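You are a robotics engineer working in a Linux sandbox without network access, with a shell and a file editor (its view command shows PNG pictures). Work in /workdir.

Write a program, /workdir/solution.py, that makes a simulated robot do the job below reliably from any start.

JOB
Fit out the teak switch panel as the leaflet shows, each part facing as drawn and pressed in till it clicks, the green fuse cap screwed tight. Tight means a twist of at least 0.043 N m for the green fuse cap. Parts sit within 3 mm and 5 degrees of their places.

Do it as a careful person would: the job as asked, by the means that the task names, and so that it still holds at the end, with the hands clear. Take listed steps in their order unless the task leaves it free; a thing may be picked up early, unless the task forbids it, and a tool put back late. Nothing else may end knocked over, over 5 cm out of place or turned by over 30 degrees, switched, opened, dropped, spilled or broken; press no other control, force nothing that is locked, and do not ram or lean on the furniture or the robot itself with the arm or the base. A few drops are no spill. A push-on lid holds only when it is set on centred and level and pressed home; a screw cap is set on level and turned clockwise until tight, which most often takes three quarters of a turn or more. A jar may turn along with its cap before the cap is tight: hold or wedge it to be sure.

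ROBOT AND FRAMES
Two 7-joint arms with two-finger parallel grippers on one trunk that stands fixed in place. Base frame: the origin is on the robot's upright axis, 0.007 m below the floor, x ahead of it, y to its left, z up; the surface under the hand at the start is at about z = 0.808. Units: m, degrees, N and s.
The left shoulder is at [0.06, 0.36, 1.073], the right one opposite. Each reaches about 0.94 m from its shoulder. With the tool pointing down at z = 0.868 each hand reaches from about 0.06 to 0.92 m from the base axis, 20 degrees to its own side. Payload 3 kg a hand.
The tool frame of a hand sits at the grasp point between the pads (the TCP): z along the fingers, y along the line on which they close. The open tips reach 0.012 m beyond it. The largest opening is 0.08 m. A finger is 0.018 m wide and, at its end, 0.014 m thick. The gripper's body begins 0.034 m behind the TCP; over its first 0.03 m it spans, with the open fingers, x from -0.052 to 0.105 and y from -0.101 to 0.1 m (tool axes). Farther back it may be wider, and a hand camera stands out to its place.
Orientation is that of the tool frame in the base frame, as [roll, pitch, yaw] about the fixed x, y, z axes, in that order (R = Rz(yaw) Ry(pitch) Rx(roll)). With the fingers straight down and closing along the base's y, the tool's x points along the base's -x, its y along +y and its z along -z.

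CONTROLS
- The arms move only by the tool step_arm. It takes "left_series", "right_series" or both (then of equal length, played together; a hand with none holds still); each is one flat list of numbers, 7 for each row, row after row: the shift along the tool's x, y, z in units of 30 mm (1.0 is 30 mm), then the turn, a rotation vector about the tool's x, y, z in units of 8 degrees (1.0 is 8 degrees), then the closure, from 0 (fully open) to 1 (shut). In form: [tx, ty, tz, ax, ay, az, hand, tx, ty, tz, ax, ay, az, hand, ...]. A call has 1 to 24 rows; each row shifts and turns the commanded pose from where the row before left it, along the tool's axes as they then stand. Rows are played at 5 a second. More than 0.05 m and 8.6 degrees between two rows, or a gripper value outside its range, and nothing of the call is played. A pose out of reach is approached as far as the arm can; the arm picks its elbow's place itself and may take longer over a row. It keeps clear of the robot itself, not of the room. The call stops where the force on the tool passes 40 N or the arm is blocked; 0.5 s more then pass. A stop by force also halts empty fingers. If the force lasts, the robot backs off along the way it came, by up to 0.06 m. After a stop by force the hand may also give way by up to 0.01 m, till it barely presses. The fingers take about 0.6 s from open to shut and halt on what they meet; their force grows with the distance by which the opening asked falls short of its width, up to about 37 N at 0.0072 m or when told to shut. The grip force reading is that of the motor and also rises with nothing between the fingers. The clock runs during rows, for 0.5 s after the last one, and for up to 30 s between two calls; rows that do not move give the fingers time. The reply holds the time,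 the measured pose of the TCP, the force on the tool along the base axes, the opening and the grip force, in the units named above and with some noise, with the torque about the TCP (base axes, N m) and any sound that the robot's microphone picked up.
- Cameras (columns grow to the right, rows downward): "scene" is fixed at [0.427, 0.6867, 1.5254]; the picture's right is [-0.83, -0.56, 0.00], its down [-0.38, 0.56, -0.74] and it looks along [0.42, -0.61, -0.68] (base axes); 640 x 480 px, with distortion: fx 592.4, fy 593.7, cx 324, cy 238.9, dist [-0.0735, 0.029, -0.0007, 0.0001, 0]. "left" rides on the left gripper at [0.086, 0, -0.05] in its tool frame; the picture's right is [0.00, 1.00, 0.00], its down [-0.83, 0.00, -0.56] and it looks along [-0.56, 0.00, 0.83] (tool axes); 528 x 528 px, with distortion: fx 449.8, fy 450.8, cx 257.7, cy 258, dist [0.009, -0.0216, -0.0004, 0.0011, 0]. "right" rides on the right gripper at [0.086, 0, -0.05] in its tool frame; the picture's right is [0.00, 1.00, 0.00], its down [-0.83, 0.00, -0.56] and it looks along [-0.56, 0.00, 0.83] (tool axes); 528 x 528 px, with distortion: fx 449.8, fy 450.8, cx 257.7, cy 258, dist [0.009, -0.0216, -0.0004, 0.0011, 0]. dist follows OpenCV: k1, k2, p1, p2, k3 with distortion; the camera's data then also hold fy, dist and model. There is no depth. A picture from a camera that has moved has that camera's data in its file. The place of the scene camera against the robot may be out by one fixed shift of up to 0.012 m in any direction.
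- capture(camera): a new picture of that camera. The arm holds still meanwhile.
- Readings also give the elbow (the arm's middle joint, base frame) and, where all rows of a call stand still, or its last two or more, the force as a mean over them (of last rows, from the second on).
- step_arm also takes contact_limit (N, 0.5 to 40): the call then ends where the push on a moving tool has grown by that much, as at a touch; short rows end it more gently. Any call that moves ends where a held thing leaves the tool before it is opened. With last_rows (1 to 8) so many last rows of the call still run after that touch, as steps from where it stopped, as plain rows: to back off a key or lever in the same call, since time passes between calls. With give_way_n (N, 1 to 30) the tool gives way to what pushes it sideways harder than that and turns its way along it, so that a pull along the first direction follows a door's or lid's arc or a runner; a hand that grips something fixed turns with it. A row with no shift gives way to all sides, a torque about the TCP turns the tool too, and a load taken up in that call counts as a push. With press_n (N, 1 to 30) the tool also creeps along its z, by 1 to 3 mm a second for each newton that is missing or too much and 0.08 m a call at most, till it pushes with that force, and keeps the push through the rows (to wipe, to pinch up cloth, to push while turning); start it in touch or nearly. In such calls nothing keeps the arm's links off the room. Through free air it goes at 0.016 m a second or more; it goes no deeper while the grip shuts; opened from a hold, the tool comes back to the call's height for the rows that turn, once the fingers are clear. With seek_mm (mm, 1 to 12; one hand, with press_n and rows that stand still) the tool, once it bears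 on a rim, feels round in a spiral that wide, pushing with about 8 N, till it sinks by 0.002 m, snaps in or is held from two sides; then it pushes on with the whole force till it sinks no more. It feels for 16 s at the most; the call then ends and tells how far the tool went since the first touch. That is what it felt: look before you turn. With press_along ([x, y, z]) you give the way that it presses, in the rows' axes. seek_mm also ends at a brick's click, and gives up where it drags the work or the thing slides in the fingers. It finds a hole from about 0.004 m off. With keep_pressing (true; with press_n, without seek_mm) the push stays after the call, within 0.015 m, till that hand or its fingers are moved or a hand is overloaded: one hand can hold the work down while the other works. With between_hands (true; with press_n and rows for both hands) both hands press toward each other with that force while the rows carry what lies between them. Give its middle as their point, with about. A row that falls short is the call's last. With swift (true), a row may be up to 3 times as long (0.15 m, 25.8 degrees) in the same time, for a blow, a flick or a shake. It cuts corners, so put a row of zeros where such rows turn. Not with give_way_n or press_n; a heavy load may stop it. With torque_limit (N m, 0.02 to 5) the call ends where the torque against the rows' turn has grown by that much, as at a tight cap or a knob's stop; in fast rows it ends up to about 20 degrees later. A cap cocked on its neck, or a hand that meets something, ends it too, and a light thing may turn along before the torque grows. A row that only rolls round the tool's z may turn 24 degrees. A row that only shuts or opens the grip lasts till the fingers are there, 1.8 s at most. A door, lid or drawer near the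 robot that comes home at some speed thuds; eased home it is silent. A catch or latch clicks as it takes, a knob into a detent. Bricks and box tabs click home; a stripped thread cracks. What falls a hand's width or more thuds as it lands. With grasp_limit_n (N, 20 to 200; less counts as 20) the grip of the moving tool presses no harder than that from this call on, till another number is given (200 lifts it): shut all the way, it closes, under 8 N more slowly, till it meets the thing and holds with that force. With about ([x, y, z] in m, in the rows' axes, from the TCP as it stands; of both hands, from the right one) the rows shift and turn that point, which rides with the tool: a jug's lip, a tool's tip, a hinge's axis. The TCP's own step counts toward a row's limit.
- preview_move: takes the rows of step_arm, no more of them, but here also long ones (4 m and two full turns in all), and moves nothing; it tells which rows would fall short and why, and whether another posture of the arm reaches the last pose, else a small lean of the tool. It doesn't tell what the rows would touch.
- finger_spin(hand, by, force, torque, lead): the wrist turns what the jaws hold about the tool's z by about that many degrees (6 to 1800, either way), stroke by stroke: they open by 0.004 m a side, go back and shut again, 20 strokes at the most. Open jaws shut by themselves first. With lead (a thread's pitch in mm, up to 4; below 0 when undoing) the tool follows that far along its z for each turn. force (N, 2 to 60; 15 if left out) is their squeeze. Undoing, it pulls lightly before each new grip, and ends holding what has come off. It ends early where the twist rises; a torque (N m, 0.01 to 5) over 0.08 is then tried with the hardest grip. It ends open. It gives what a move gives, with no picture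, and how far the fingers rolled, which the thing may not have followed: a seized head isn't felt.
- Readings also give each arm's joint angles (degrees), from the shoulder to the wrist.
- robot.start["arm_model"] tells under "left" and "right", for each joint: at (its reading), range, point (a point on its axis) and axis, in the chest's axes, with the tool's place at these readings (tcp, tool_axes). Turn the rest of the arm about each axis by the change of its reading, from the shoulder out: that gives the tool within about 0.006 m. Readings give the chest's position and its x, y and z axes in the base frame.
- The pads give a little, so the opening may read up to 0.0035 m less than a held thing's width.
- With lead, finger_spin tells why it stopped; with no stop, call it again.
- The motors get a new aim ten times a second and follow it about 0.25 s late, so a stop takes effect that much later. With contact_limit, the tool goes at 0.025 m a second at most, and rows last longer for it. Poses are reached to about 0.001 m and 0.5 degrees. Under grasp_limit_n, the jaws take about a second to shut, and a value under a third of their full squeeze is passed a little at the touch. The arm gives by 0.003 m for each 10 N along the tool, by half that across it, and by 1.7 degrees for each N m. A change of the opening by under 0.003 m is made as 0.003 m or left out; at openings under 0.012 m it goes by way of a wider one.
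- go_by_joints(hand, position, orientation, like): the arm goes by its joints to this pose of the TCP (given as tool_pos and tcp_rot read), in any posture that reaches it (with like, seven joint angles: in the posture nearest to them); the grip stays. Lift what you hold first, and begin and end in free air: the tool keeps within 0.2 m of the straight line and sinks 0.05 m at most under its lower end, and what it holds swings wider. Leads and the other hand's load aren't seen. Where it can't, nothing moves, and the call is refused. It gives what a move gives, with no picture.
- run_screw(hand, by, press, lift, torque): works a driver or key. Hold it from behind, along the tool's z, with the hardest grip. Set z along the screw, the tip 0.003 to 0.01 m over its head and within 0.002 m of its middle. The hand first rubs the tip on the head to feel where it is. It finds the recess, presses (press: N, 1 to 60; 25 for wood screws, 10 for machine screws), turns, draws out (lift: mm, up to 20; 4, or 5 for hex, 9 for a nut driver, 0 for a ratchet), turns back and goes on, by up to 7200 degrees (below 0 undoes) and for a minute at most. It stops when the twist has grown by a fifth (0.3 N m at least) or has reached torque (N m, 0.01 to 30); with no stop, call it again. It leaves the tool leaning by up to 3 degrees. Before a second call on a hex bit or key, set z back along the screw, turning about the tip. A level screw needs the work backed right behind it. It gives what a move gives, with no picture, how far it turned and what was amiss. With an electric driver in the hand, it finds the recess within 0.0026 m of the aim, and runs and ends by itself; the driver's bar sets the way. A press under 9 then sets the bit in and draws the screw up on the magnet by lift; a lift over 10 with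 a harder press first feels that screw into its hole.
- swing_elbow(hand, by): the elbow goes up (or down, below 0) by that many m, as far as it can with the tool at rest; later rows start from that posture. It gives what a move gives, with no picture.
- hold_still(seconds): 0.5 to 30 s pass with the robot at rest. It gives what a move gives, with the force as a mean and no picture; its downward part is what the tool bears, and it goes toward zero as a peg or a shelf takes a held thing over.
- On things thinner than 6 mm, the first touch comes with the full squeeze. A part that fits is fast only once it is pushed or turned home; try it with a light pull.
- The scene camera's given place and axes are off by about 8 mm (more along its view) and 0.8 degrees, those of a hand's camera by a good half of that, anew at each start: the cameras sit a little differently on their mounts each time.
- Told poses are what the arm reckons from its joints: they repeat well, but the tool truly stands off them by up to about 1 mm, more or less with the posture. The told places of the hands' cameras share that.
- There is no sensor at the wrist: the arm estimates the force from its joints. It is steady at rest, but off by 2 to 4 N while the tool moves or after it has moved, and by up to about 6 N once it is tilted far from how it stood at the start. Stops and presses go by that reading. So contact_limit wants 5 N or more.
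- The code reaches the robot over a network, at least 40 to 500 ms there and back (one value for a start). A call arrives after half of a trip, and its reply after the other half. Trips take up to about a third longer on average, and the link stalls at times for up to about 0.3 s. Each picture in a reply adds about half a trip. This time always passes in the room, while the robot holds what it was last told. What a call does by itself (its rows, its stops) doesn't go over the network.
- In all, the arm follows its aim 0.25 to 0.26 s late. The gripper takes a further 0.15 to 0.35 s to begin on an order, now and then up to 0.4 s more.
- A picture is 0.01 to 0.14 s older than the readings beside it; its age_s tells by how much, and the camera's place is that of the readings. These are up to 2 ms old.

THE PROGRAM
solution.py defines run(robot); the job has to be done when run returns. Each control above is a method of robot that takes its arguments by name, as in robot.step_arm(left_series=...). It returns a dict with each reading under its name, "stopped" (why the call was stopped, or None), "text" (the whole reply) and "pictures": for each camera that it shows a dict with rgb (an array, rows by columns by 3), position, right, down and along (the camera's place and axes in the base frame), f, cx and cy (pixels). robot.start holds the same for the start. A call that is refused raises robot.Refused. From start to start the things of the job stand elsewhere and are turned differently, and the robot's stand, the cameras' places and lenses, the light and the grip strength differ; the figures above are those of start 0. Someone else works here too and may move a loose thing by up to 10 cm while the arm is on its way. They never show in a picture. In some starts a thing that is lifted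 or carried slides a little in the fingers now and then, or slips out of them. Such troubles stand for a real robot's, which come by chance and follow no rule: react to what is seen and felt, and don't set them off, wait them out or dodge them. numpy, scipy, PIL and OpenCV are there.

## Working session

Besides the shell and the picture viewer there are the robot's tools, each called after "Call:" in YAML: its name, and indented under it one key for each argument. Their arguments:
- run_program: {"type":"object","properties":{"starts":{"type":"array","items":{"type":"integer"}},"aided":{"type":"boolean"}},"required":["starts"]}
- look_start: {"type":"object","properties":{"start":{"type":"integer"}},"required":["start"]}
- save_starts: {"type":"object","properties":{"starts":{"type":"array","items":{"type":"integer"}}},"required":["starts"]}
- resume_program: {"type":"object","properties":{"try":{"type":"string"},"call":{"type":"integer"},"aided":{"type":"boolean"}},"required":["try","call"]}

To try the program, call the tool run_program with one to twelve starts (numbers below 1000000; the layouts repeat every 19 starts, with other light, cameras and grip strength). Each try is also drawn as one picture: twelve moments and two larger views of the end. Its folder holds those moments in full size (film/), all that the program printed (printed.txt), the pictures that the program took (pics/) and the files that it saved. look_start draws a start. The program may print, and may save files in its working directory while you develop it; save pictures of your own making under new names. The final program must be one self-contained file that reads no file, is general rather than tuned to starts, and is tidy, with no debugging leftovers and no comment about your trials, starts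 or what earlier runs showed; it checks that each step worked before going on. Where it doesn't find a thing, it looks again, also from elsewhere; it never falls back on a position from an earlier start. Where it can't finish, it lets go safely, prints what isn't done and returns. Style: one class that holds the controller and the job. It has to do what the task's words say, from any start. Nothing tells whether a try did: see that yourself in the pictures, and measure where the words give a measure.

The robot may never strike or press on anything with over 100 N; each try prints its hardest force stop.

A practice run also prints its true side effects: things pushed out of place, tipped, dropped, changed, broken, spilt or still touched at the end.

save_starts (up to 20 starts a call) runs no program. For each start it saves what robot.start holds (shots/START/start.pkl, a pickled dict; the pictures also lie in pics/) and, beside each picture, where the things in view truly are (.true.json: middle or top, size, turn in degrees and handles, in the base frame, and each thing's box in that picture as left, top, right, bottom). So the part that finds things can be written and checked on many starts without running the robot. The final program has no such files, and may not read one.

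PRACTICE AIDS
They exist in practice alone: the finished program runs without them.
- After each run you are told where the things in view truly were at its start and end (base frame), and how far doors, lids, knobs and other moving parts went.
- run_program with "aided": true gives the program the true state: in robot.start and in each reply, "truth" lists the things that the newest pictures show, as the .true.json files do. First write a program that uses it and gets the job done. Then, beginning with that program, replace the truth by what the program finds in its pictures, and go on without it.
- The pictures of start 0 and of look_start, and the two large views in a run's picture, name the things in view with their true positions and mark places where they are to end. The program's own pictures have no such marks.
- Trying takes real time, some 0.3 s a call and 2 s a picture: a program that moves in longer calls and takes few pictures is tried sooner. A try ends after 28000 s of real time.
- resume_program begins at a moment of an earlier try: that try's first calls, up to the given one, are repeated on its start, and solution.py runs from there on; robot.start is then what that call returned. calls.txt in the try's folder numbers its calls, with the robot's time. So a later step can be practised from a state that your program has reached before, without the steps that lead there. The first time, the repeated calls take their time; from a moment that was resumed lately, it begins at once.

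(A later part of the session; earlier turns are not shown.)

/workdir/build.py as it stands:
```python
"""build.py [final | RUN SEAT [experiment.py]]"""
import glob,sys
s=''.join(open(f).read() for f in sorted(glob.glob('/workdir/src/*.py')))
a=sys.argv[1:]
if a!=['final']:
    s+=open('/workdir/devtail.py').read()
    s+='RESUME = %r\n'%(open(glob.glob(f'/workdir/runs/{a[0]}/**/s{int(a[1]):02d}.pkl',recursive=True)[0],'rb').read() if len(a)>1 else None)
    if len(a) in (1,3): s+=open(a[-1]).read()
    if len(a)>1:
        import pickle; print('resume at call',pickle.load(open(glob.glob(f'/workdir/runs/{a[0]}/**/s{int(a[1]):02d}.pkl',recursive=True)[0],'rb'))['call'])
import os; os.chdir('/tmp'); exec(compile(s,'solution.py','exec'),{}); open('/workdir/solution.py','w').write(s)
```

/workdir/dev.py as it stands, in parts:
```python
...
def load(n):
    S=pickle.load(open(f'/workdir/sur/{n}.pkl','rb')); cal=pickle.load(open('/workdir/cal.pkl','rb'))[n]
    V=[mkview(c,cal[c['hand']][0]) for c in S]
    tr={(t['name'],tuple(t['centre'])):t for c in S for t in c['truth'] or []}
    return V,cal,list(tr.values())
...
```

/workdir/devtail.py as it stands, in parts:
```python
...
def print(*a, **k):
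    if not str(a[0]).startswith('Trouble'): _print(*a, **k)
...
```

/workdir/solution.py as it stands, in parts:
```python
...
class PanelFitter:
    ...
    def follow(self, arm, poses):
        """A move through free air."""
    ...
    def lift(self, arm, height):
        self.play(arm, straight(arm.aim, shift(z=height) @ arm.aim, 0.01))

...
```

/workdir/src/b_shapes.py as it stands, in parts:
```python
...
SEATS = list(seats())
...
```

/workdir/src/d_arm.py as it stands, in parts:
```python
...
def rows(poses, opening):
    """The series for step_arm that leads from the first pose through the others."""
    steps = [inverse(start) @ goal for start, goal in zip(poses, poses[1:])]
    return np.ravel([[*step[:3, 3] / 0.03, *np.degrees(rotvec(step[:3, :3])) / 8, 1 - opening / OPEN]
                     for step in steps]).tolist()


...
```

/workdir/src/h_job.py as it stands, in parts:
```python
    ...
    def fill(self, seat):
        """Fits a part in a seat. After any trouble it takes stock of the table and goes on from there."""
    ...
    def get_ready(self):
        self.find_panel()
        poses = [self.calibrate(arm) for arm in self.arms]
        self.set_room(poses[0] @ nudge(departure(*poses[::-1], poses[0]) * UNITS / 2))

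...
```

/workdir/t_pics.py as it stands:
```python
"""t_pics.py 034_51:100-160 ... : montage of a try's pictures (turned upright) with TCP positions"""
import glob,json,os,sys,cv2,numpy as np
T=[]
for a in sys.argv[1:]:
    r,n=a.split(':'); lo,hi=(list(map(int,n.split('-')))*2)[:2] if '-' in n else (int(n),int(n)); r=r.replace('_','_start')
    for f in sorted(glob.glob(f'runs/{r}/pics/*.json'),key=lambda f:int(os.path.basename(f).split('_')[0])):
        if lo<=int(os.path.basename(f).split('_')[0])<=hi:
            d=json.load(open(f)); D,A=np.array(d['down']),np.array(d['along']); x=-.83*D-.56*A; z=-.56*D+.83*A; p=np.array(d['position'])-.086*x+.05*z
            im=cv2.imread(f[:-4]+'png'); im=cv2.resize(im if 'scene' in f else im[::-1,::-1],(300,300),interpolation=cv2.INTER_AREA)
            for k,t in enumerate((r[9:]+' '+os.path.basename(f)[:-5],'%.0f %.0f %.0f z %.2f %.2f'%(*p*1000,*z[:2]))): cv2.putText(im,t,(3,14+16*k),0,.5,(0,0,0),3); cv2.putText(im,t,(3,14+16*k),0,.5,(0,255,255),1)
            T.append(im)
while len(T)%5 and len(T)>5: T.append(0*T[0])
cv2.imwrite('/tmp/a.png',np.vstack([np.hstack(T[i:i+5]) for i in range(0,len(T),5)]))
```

View /tmp/b.png

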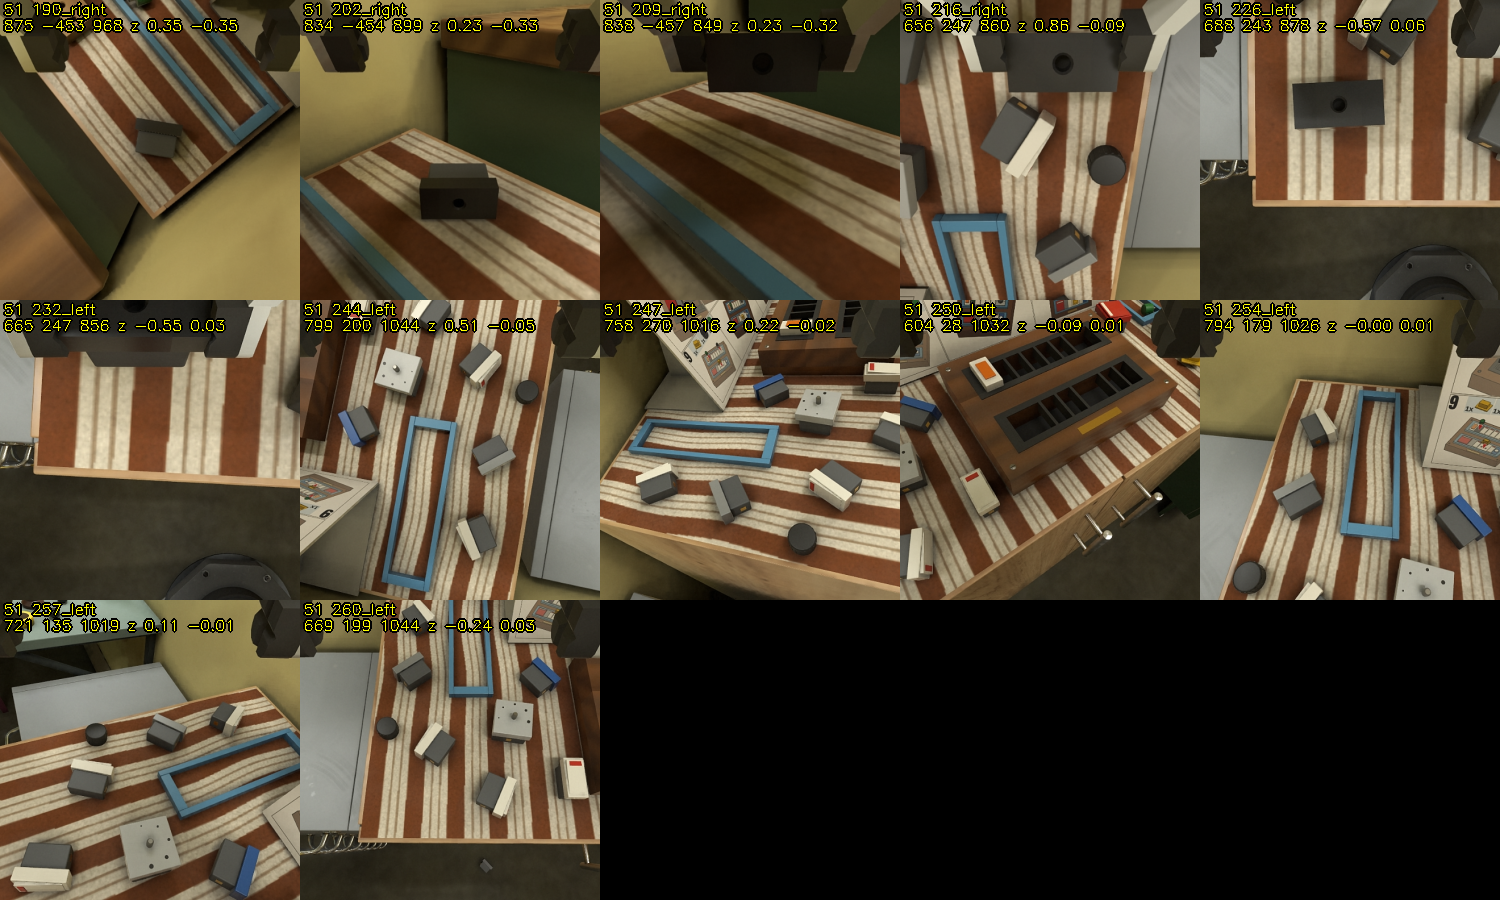

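```bash
cd /workdir && python t_pics.py 034_55:194-251 034_55:263 && sed -n 196,222p runs/034_start55/calls.txt | tr '\n' ';' | sed 's/ s / /g; s/step_arm/S/g'
```

```text
196 344.3 S;197 345.1 S;198 346.4 S;199 348.8 S;200 349.0 preview_move;201 352.0 S;202 352.9 S;203 353.0 capture;204 353.2 preview_move;205 357.0 S;206 357.1 capture;207 357.3 preview_move;208 360.7 S;209 360.8 capture;210 361.0 preview_move;211 364.2 S;212 364.3 capture;213 364.5 preview_move;214 367.3 S;215 367.4 capture;216 367.6 preview_move;217 370.6 S;218 370.6 capture;219 374.0 S;220 374.1 preview_move;221 380.3 S;222 381.8 S;
```

View /tmp/a.png

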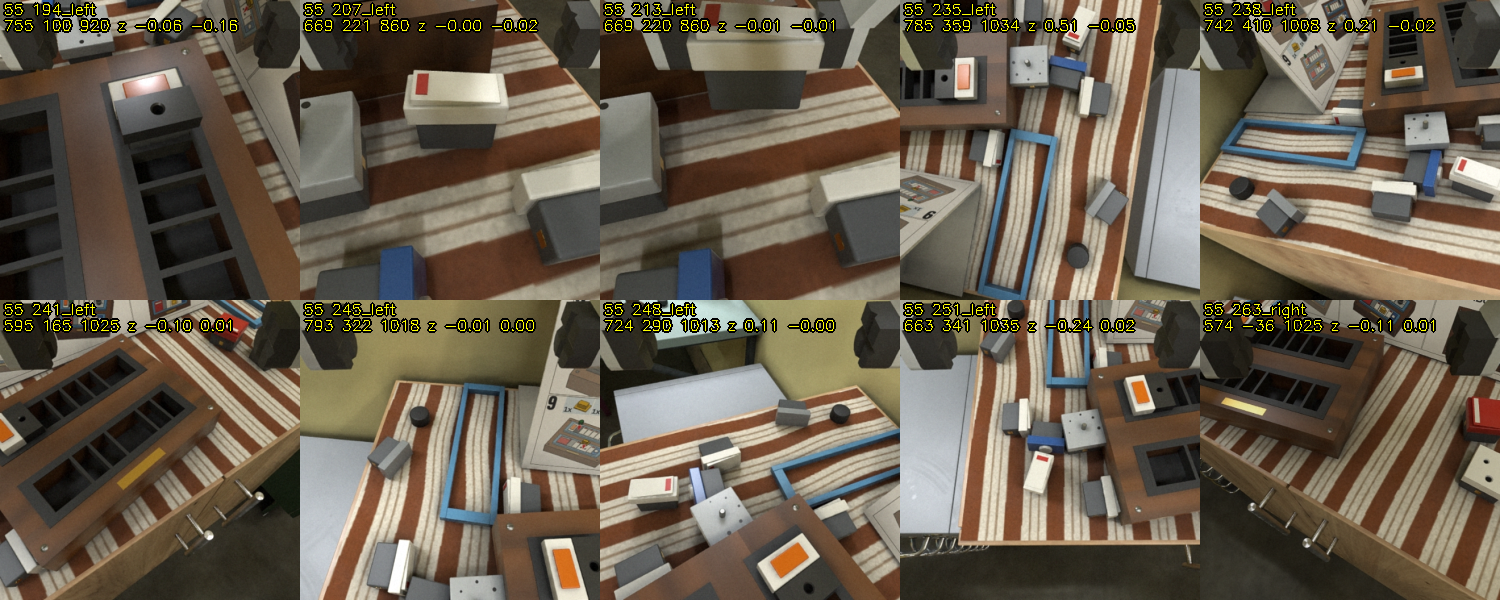

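```bash
cd /workdir && sed -n 180,197p runs/034_start55/calls.txt | tr '\n' ';' | sed 's/ s / /g; s/step_arm/S/g'
cat > x_first.py <<'E'
def experiment(J):
    J.get_ready()
    for s in SEATS[:4]: J.fill(s)
E
python build.py x_first.py
```

```text
180 316.7 S;181 318.3 S;182 319.7 S;183 319.8 capture;184 322.0 preview_move;185 325.4 S;186 326.4 S;187 327.3 S;188 328.9 S;189 330.1 S;190 331.0 S;191 332.2 S;192 333.2 preview_move;193 336.6 S;194 337.6 S;195 343.0 S;196 344.3 S;197 345.1 S;
```

Call:
run_program:
  starts: [55,52]
  aided: true

```text
start 55: the program ran to its end; ended at 466 s after 271 calls; force stops 0; side effects: none; picture: runs/035_start55/film.png
truly, at the start (base frame, m): pilot lamp module middle [0.593, -0.133, 0.81], turned 44.0 degrees; fuse holder module middle [0.579, 0.023, 0.81], turned -173.0 degrees; white switch module middle [0.668, 0.22, 0.818], turned -111.0 degrees; white switch module middle [0.639, 0.282, 0.81], turned 79.0 degrees; white switch module middle [0.817, 0.221, 0.81], turned -57.0 degrees; white switch module middle [0.748, 0.38, 0.81], turned 85.0 degrees; fan regulator module middle [0.737, 0.222, 0.821], turned -98.0 degrees; red main switch module middle [0.733, -0.127, 0.818], turned 15.0 degrees; grey blank module middle [0.872, 0.403, 0.81], turned 58.0 degrees; white switch module middle [0.632, -0.211, 0.81], turned 116.0 degrees; socket module middle [0.661, -0.146, 0.816], turned 81.0 degrees; white switch module middle [0.577, -0.311, 0.81], turned 80.0 degrees; blue bell push module middle [0.725, 0.293, 0.81], turned -15.0 degrees; blue cover frame middle [0.896, 0.293, 0.804], turned -6.0 degrees; blue cover frame middle [0.825, -0.229, 0.804], turned -2.0 degrees; green fuse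 cap middle [0.633, -0.315, 0.808], turned 180.0 degrees
truly, at the end (base frame, m): pilot lamp module middle [0.759, 0.124, 0.841], turned -96.0 degrees; fuse holder module middle [0.757, 0.101, 0.84], turned 84.0 degrees; white switch module middle [0.754, 0.078, 0.843], turned -96.0 degrees; white switch module middle [0.817, 0.221, 0.81], turned -57.0 degrees; fan regulator module middle [0.737, 0.222, 0.821], turned -98.0 degrees; red main switch module middle [0.733, -0.127, 0.818], turned 15.0 degrees; grey blank module middle [0.872, 0.403, 0.81], turned 58.0 degrees; white switch module middle [0.752, 0.055, 0.842], turned -96.0 degrees; socket module middle [0.661, -0.146, 0.816], turned 81.0 degrees; blue bell push module middle [0.725, 0.293, 0.81], turned -15.0 degrees; blue cover frame middle [0.896, 0.293, 0.804], turned -6.0 degrees; blue cover frame middle [0.825, -0.229, 0.804], turned -2.0 degrees; green fuse cap middle [0.633, -0.315, 0.808], turned 180.0 degrees; black regulator knob middle [0.937, 0.372, 0.807], turned 18.0 degrees; teak switch panel middle [0.715, 0.047, 0.822], turned -96.0 degrees; switch panel leaflet middle [0.912, 0.028, 0.943], turned -96.0 degrees
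fitted 4 calls 271 cpu 69

start 52: the program ran to its end; ended at 648 s after 336 calls; force stops 0; side effects: none; picture: runs/035_start52/film.png
truly, at the start (base frame, m): pilot lamp module middle [0.664, -0.142, 0.803], turned 172.0 degrees; fuse holder module middle [0.596, -0.277, 0.803], turned -149.0 degrees; white switch module middle [0.661, 0.307, 0.803], turned -112.0 degrees; white switch module middle [0.847, 0.381, 0.803], turned -125.0 degrees; white switch module middle [0.753, 0.328, 0.803], turned 150.0 degrees; white switch module middle [0.687, 0.39, 0.803], turned 135.0 degrees; fan regulator module middle [0.731, 0.261, 0.814], turned -97.0 degrees; red main switch module middle [0.719, -0.137, 0.811], turned -96.0 degrees; grey blank module middle [0.962, 0.369, 0.803], turned -8.0 degrees; white switch module middle [0.602, -0.162, 0.803], turned 132.0 degrees; socket module middle [0.713, -0.223, 0.809], turned -89.0 degrees; white switch module middle [0.828, -0.325, 0.803], turned 85.0 degrees; blue bell push module middle [0.776, 0.41, 0.803], turned -2.0 degrees; blue cover frame middle [0.908, 0.291, 0.797], turned -5.0 degrees; blue cover frame middle [0.867, -0.227, 0.797], turned -5.0 degrees; green fuse cap middle [0.801, -0.12, 0.801], turned 64.0 degrees
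truly, at the end (base frame, m): pilot lamp module middle [0.775, 0.12, 0.834], turned -94.0 degrees; fuse holder module middle [0.773, 0.097, 0.833], turned 86.0 degrees; white switch module middle [0.771, 0.074, 0.835], turned -95.0 degrees; white switch module middle [0.847, 0.381, 0.803], turned -125.0 degrees; white switch module middle [0.753, 0.328, 0.803], turned 150.0 degrees; white switch module middle [0.769, 0.051, 0.836], turned -95.0 degrees; fan regulator module middle [0.731, 0.261, 0.814], turned -97.0 degrees; red main switch module middle [0.719, -0.137, 0.811], turned -96.0 degrees; grey blank module middle [0.962, 0.369, 0.803], turned -8.0 degrees; white switch module middle [0.602, -0.162, 0.803], turned 132.0 degrees; socket module middle [0.713, -0.223, 0.809], turned -89.0 degrees; blue bell push module middle [0.776, 0.41, 0.803], turned -2.0 degrees; blue cover frame middle [0.908, 0.291, 0.797], turned -5.0 degrees; blue cover frame middle [0.867, -0.227, 0.797], turned -5.0 degrees; black regulator knob middle [0.627, 0.222, 0.8], turned -117.0 degrees; teak switch panel middle [0.733, 0.042, 0.815], turned -95.0 degrees
!! review #84 the pilot lamp is no longer where it was
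fitted 4 calls 336 cpu 124
```

```bash
cd /workdir && cat > x_peek.py <<'E'
def run(robot):
    s=robot.start
    print('\n'.join(l for l in s['text'].splitlines() if not l.startswith(('right','chest')))[:900])
    robot.capture(camera='scene'); robot.capture(camera='left')
E
cp x_peek.py solution.py; grep -A8 "seat 2" runs/035_start55/log.txt | cut -c1-160
```

```text
== seat 2 switch #193 cpu 52
  pick #193 left switch [-57.1 167.7  21.9] cost 0.6 w 45/54 0 > 0 final tcp [0.  0.  8.7]
   review #197 switch [ 0.4 -0.4 -0.3  0.4  0.3  0.1] sup 0.73 col 0.85 
   #200  l CL [668.3 219.7 829.6] F [ 0.3 -0.3  2.6] op 54.0 
   hold #203 [-0.   0.1 -0.2  0.  -0.   0. ] sup 0.68 op 44.2 
   hold #206 [ 0.1  0.  -0.  -0.1 -0.   0.1] sup 0.63 op 44.2 
   sight panel [0.51, 0.58, 0.23, -0.12, 0.11, -0.16] sup 0.47
   insert #206 0
    #207  l CL [754.9  77.7 879.9] F [0.  2.2 2.1] op 44.2 
```

Call:
resume_program:
  try: "034_start55"
  call: 185

```text
start 55: the program ran to its end; ended at 326 s after 2 calls; force stops 0; side effects: sb switch1 is still touched; picture: runs/036_start55/film.png
truly, at the start (base frame, m): pilot lamp module middle [0.593, -0.133, 0.81], turned 44.0 degrees; fuse holder module middle [0.579, 0.023, 0.81], turned -173.0 degrees; white switch module middle [0.668, 0.22, 0.818], turned -111.0 degrees; white switch module middle [0.639, 0.282, 0.81], turned 79.0 degrees; white switch module middle [0.817, 0.221, 0.81], turned -57.0 degrees; white switch module middle [0.748, 0.38, 0.81], turned 85.0 degrees; fan regulator module middle [0.737, 0.222, 0.821], turned -98.0 degrees; red main switch module middle [0.733, -0.127, 0.818], turned 15.0 degrees; grey blank module middle [0.872, 0.403, 0.81], turned 58.0 degrees; white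 switch module middle [0.632, -0.211, 0.81], turned 116.0 degrees; socket module middle [0.661, -0.146, 0.816], turned 81.0 degrees; white switch module middle [0.577, -0.311, 0.81], turned 80.0 degrees; blue bell push module middle [0.725, 0.293, 0.81], turned -15.0 degrees; blue cover frame middle [0.896, 0.293, 0.804], turned -6.0 degrees; blue cover frame middle [0.825, -0.229, 0.804], turned -2.0 degrees; green fuse cap middle [0.633, -0.315, 0.808], turned 180.0 degrees
truly, at the end (base frame, m): pilot lamp module middle [0.774, 0.113, 0.841], turned -99.0 degrees; fuse holder module middle [0.77, 0.09, 0.84], turned 81.0 degrees; white switch module middle [0.755, 0.078, 0.875], turned -96.0 degrees; white switch module middle [0.639, 0.282, 0.81], turned 79.0 degrees; white switch module middle [0.817, 0.221, 0.81], turned -57.0 degrees; white switch module middle [0.748, 0.38, 0.81], turned 85.0 degrees; fan regulator module middle [0.737, 0.222, 0.821], turned -98.0 degrees; grey blank module middle [0.872, 0.403, 0.81], turned 58.0 degrees; socket module middle [0.661, -0.146, 0.816], turned 81.0 degrees; white switch module middle [0.577, -0.311, 0.81], turned 80.0 degrees; blue bell push module middle [0.725, 0.293, 0.81], turned -15.0 degrees; blue cover frame middle [0.896, 0.293, 0.804], turned -6.0 degrees; blue cover frame middle [0.825, -0.229, 0.804], turned -2.0 degrees; green fuse cap middle [0.633, -0.315, 0.808], turned 180.0 degrees; black regulator knob middle [0.937, 0.372, 0.807], turned 18.0 degrees; yellow socket guard middle [0.821, -0.308, 0.811], turned 177.0 degrees
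clock: 325.4
left_tool_pos: [0.7555, 0.0784, 0.8994]
left_tcp_rot: [-179.8, 0.6, 84.5]
left_force: [-3.5, 3.1, 13.0]
left_torque: [0.17, 0.19, 0.03]
left_opening: 0.0437
left_gripper_force: 36.1
left_joint angles: [20.9, 47.5, 1.5, 72.5, -0.6, 60.1, -73.3]
left_elbow: [0.3291, 0.255, 1.2259]
left joints allow a turn about the tool's z of: [150.0, -210.0]
```

Call:
resume_program:
  try: "034_start55"
  call: 191

```text
start 55: the program ran to its end; ended at 332 s after 2 calls; force stops 0; side effects: sb switch1 is still touched; picture: runs/037_start55/film.png
truly, at the start (base frame, m): pilot lamp module middle [0.593, -0.133, 0.81], turned 44.0 degrees; fuse holder module middle [0.579, 0.023, 0.81], turned -173.0 degrees; white switch module middle [0.668, 0.22, 0.818], turned -111.0 degrees; white switch module middle [0.639, 0.282, 0.81], turned 79.0 degrees; white switch module middle [0.817, 0.221, 0.81], turned -57.0 degrees; white switch module middle [0.748, 0.38, 0.81], turned 85.0 degrees; fan regulator module middle [0.737, 0.222, 0.821], turned -98.0 degrees; red main switch module middle [0.733, -0.127, 0.818], turned 15.0 degrees; grey blank module middle [0.872, 0.403, 0.81], turned 58.0 degrees; white switch module middle [0.632, -0.211, 0.81], turned 116.0 degrees; socket module middle [0.661, -0.146, 0.816], turned 81.0 degrees; white switch module middle [0.577, -0.311, 0.81], turned 80.0 degrees; blue bell push module middle [0.725, 0.293, 0.81], turned -15.0 degrees; blue cover frame middle [0.896, 0.293, 0.804], turned -6.0 degrees; blue cover frame middle [0.825, -0.229, 0.804], turned -2.0 degrees; green fuse cap middle [0.633, -0.315, 0.808], turned 180.0 degrees
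truly, at the end (base frame, m): pilot lamp module middle [0.774, 0.113, 0.841], turned -99.0 degrees; fuse holder module middle [0.77, 0.09, 0.84], turned 80.0 degrees; white switch module middle [0.753, 0.081, 0.875], turned -96.0 degrees; white switch module middle [0.639, 0.282, 0.81], turned 79.0 degrees; white switch module middle [0.817, 0.221, 0.81], turned -57.0 degrees; white switch module middle [0.748, 0.38, 0.81], turned 85.0 degrees; fan regulator module middle [0.737, 0.222, 0.821], turned -98.0 degrees; grey blank module middle [0.872, 0.403, 0.81], turned 58.0 degrees; socket module middle [0.661, -0.146, 0.816], turned 81.0 degrees; white switch module middle [0.577, -0.311, 0.81], turned 80.0 degrees; blue bell push module middle [0.725, 0.293, 0.81], turned -15.0 degrees; blue cover frame middle [0.896, 0.293, 0.804], turned -6.0 degrees; blue cover frame middle [0.825, -0.229, 0.804], turned -2.0 degrees; green fuse cap middle [0.633, -0.315, 0.808], turned 180.0 degrees; black regulator knob middle [0.937, 0.372, 0.807], turned 18.0 degrees; yellow socket guard middle [0.821, -0.308, 0.811], turned 177.0 degrees
clock: 332.2
left_tool_pos: [0.7536, 0.08, 0.8976]
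left_tcp_rot: [-179.8, 0.6, 84.1]
left_force: [1.4, -1.7, 7.0]
left_mean force: [1.45, -1.7, 6.86]
left_torque: [-0.01, -0.07, -0.13]
left_opening: 0.0437
left_gripper_force: 35.8
left_joint angles: [20.7, 47.0, 1.7, 73.5, -0.8, 59.5, -73.6]
left_elbow: [0.328, 0.2559, 1.228]
left joints allow a turn about the tool's z of: [150.0, -210.0]
```

```bash
cd /workdir
python - <<'E'
import glob,json,os,numpy as np
for r in ('034_start51','034_start58','034_start49'):
    C=[l.split() for l in open(f'runs/{r}/calls.txt') if l[0].isdigit()]; caps=[int(c[0]) for c in C if c[3]=='capture']
    fs=sorted(glob.glob(f'runs/{r}/pics/*.json'),key=lambda f:int(os.path.basename(f).split('_')[0]))[3:]
    P=[]
    for f in fs:
        d=json.load(open(f)); D,A=np.array(d['down']),np.array(d['along']); x=-.83*D-.56*A; z=-.56*D+.83*A; P.append((np.array(d['position'])-.086*x+.05*z,z))
    print(r,len(caps),len(fs)); n=0
    for k in range(24,len(fs)-3):
        if P[k][0][2]<.96 and all(P[k+j][0][2]>.975 for j in (1,2,3)):
            print(' pic',os.path.basename(fs[k]),'call',caps[k],(P[k][0]*1000).round(),P[k][1].round(2),' '.join('%s:%.1f%s'%(c[0],float(c[1])-float(b[1]),c[3][0]) for b,c in zip(C,C[1:]) if caps[k]<int(c[0])<caps[k]+7))
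E
```

```text
034_start51 302 302
 pic 232_left.json call 200 [665. 247. 856.] [-0.55  0.03 -0.84] 201:1.9p 202:2.1s 203:0.9s 204:1.2s 205:1.0s 206:1.2s
 pic 891_left.json call 834 [759.   3. 947.] [ 0.33  0.36 -0.88] 835:30.8s 836:1.2s 837:0.8s 838:1.4s 839:0.2p 840:5.4s
034_start58 450 450
 pic 188_right.json call 159 [ 689. -225.  859.] [-0.42 -0.27 -0.87] 160:2.3s 161:1.3s 162:1.6s 163:0.8s 164:1.3s 165:0.2p
 pic 302_right.json call 265 [580. 315. 859.] [ 0.75 -0.12 -0.65] 266:2.1p 267:1.4s 268:1.0s 269:1.3s 270:0.8s 271:1.2s
 pic 395_right.json call 353 [ 624. -190.  885.] [-0.35  0.44 -0.83] 354:1.7s 355:1.3s 356:0.8s 357:1.2s 358:0.2p 359:3.3s
 pic 840_right.json call 784 [663.  47. 904.] [-0.02  0.64 -0.77] 785:4.5s 786:1.2s 787:1.0p 788:5.7s 789:3.2s 790:1.8s
 pic 1079_right.json call 1018 [668.  -3. 924.] [-0.  0. -1.] 1019:3.2s 1020:3.0s 1021:0.8s 1022:1.1s 1023:1.0s 1024:1.0s
034_start49 171 171
 pic 209_right.json call 176 [786.   8. 933.] [ 0.15  0.08 -0.99] 177:2.3s 178:4.1s 179:1.0s 180:1.2s 181:1.2s 182:1.1s
 pic 322_left.json call 281 [826. 309. 854.] [-0.08 -0.49 -0.87] 282:0.8p 283:1.4s 284:3.0s 285:1.0s 286:1.6s 287:0.9s
 pic 1095_right.json call 1030 [ 640. -349.  892.] [ 0.68  0.36 -0.64] 1031:0.7p 1032:1.3s 1033:1.8s 1034:1.3s 1035:1.0s 1036:1.4s
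```

```bash
cd /workdir && cat > x_peek.py <<'E'
def run(robot):
    s=robot.start; h='left' if 'left hand' in str(s['stopped']) else 'right'
    print('\n'.join(l for l in s['text'].splitlines() if not l.startswith(('right' if h=='left' else 'left','chest')) and 'elbow' not in l and 'allow' not in l)[:700])
    robot.capture(camera='scene'); robot.capture(camera=h)
E
cp x_peek.py solution.py
```

```text
(no output)
```

Call:
resume_program:
  try: "034_start58"
  call: 267

```text
start 58: the program ran to its end; ended at 504 s after 2 calls; force stops 0; side effects: sb switch1 on the floor; picture: runs/038_start58/film.png
truly, at the start (base frame, m): pilot lamp module middle [0.747, -0.145, 0.818], turned 178.0 degrees; fuse holder module middle [0.632, -0.356, 0.817], turned 84.0 degrees; white switch module middle [0.595, 0.315, 0.818], turned -6.0 degrees; white switch module middle [0.823, 0.405, 0.818], turned -86.0 degrees; white switch module middle [0.893, 0.381, 0.818], turned 99.0 degrees; white switch module middle [0.753, 0.372, 0.818], turned 68.0 degrees; fan regulator module middle [0.677, 0.253, 0.828], turned -54.0 degrees; red main switch module middle [0.638, -0.288, 0.825], turned 139.0 degrees; grey blank module middle [0.754, 0.192, 0.817], turned -2.0 degrees; white switch module middle [0.614, -0.226, 0.818], turned -86.0 degrees; socket module middle [0.727, -0.21, 0.823], turned 94.0 degrees; white switch module middle [0.609, -0.173, 0.818], turned 129.0 degrees; blue bell push module middle [0.681, 0.369, 0.818], turned -82.0 degrees; blue cover frame middle [0.859, 0.29, 0.812], turned 2.0 degrees; blue cover frame middle [0.88, -0.23, 0.812], turned 2.0 degrees; green fuse cap middle [0.676, -0.153, 0.816], turned -72.0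 degrees
truly, at the end (base frame, m): pilot lamp module middle [0.747, 0.104, 0.848], turned -88.0 degrees; fuse holder module middle [0.748, 0.081, 0.848], turned -88.0 degrees; white switch module middle [0.406, 0.712, 0.066], turned 160.0 degrees; white switch module middle [0.823, 0.405, 0.818], turned -86.0 degrees; white switch module middle [0.893, 0.381, 0.818], turned 99.0 degrees; white switch module middle [0.753, 0.372, 0.818], turned 68.0 degrees; fan regulator module middle [0.677, 0.253, 0.828], turned -54.0 degrees; red main switch module middle [0.638, -0.288, 0.825], turned 139.0 degrees; grey blank module middle [0.754, 0.192, 0.817], turned -2.0 degrees; white switch module middle [0.614, -0.226, 0.818], turned -86.0 degrees; socket module middle [0.727, -0.21, 0.823], turned 94.0 degrees; white switch module middle [0.609, -0.173, 0.818], turned 129.0 degrees; blue bell push module middle [0.681, 0.369, 0.818], turned -82.0 degrees; blue cover frame middle [0.859, 0.29, 0.812], turned 2.0 degrees; blue cover frame middle [0.88, -0.23, 0.812], turned 2.0 degrees; green fuse cap middle [0.676, -0.153, 0.816], turned -72.0 degrees
clock: 504.0
right_tool_pos: [0.585, 0.3127, 0.9071]
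right_tcp_rot: [179.4, 48.9, 170.3]
right_force: [1.1, -0.1, -1.8]
right_torque: [0.13, -0.06, 0.23]
right_opening: 0.0093
right_gripper_force: 0.0
right_joint angles: [70.6, 68.5, -25.2, 48.2, -29.3, 52.7, 89.1]
stopped in row 5 (right hand): the held thing left the tool; the commanded pose is now the measured one
```

Call:
resume_program:
  try: "034_start51"
  call: 202

```text
start 51: the program ran to its end; ended at 374 s after 2 calls; force stops 0; side effects: sb fuse on the floor; picture: runs/039_start51/film.png
truly, at the start (base frame, m): pilot lamp module middle [0.669, -0.265, 0.806], turned 63.0 degrees; fuse holder module middle [0.888, -0.47, 0.805], turned -54.0 degrees; white switch module middle [0.656, 0.058, 0.813], turned -97.0 degrees; white switch module middle [0.718, 0.211, 0.806], turned -130.0 degrees; white switch module middle [0.65, 0.144, 0.806], turned 59.0 degrees; white switch module middle [0.924, 0.218, 0.806], turned 116.0 degrees; fan regulator module middle [0.735, 0.113, 0.816], turned -104.0 degrees; red main switch module middle [0.783, -0.285, 0.813], turned -19.0 degrees; grey blank module middle [0.828, 0.231, 0.805], turned -148.0 degrees; white switch module middle [0.573, -0.301, 0.805], turned 173.0 degrees; socket module middle [0.699, -0.353, 0.811], turned -106.0 degrees; white switch module middle [0.622, -0.406, 0.806], turned 16.0 degrees; blue bell push module middle [0.801, 0.061, 0.806], turned 122.0 degrees; blue cover frame middle [0.891, 0.146, 0.8], turned -6.0 degrees; blue cover frame middle [0.849, -0.378, 0.8], turned -6.0 degrees; green fuse cap middle [0.769, -0.377, 0.804], turned -23.0 degrees
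truly, at the end (base frame, m): pilot lamp module middle [0.768, -0.029, 0.837], turned 84.0 degrees; white switch module middle [0.718, 0.211, 0.806], turned -130.0 degrees; white switch module middle [0.65, 0.144, 0.806], turned 58.0 degrees; white switch module middle [0.924, 0.218, 0.806], turned 116.0 degrees; fan regulator module middle [0.735, 0.113, 0.816], turned -104.0 degrees; red main switch module middle [0.783, -0.285, 0.813], turned -19.0 degrees; grey blank module middle [0.828, 0.231, 0.805], turned -148.0 degrees; white switch module middle [0.573, -0.301, 0.805], turned 173.0 degrees; socket module middle [0.699, -0.353, 0.811], turned -106.0 degrees; white switch module middle [0.622, -0.406, 0.806], turned 16.0 degrees; blue cover frame middle [0.891, 0.146, 0.8], turned -6.0 degrees; blue cover frame middle [0.849, -0.378, 0.8], turned -6.0 degrees; green fuse cap middle [0.769, -0.377, 0.804], turned -23.0 degrees; black regulator knob middle [0.749, 0.269, 0.803], turned -156.0 degrees; yellow socket guard middle [0.639, -0.324, 0.807], turned -148.0 degrees; scorched batten holder middle [0.465, -0.669, 0.911], turned -6.0 degrees
clock: 373.5
left_tool_pos: [0.6809, 0.1991, 0.897]
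left_tcp_rot: [178.5, -29.3, -169.2]
left_force: [-2.0, 1.0, -1.0]
left_torque: [-0.22, 0.15, 0.1]
left_opening: 0.0
left_gripper_force: 28.8
left_joint angles: [6.1, 45.8, 7.9, 74.0, 4.3, 88.1, 22.2]
stopped in row 6 (left hand): the held thing left the tool; the commanded pose is now the measured one
```

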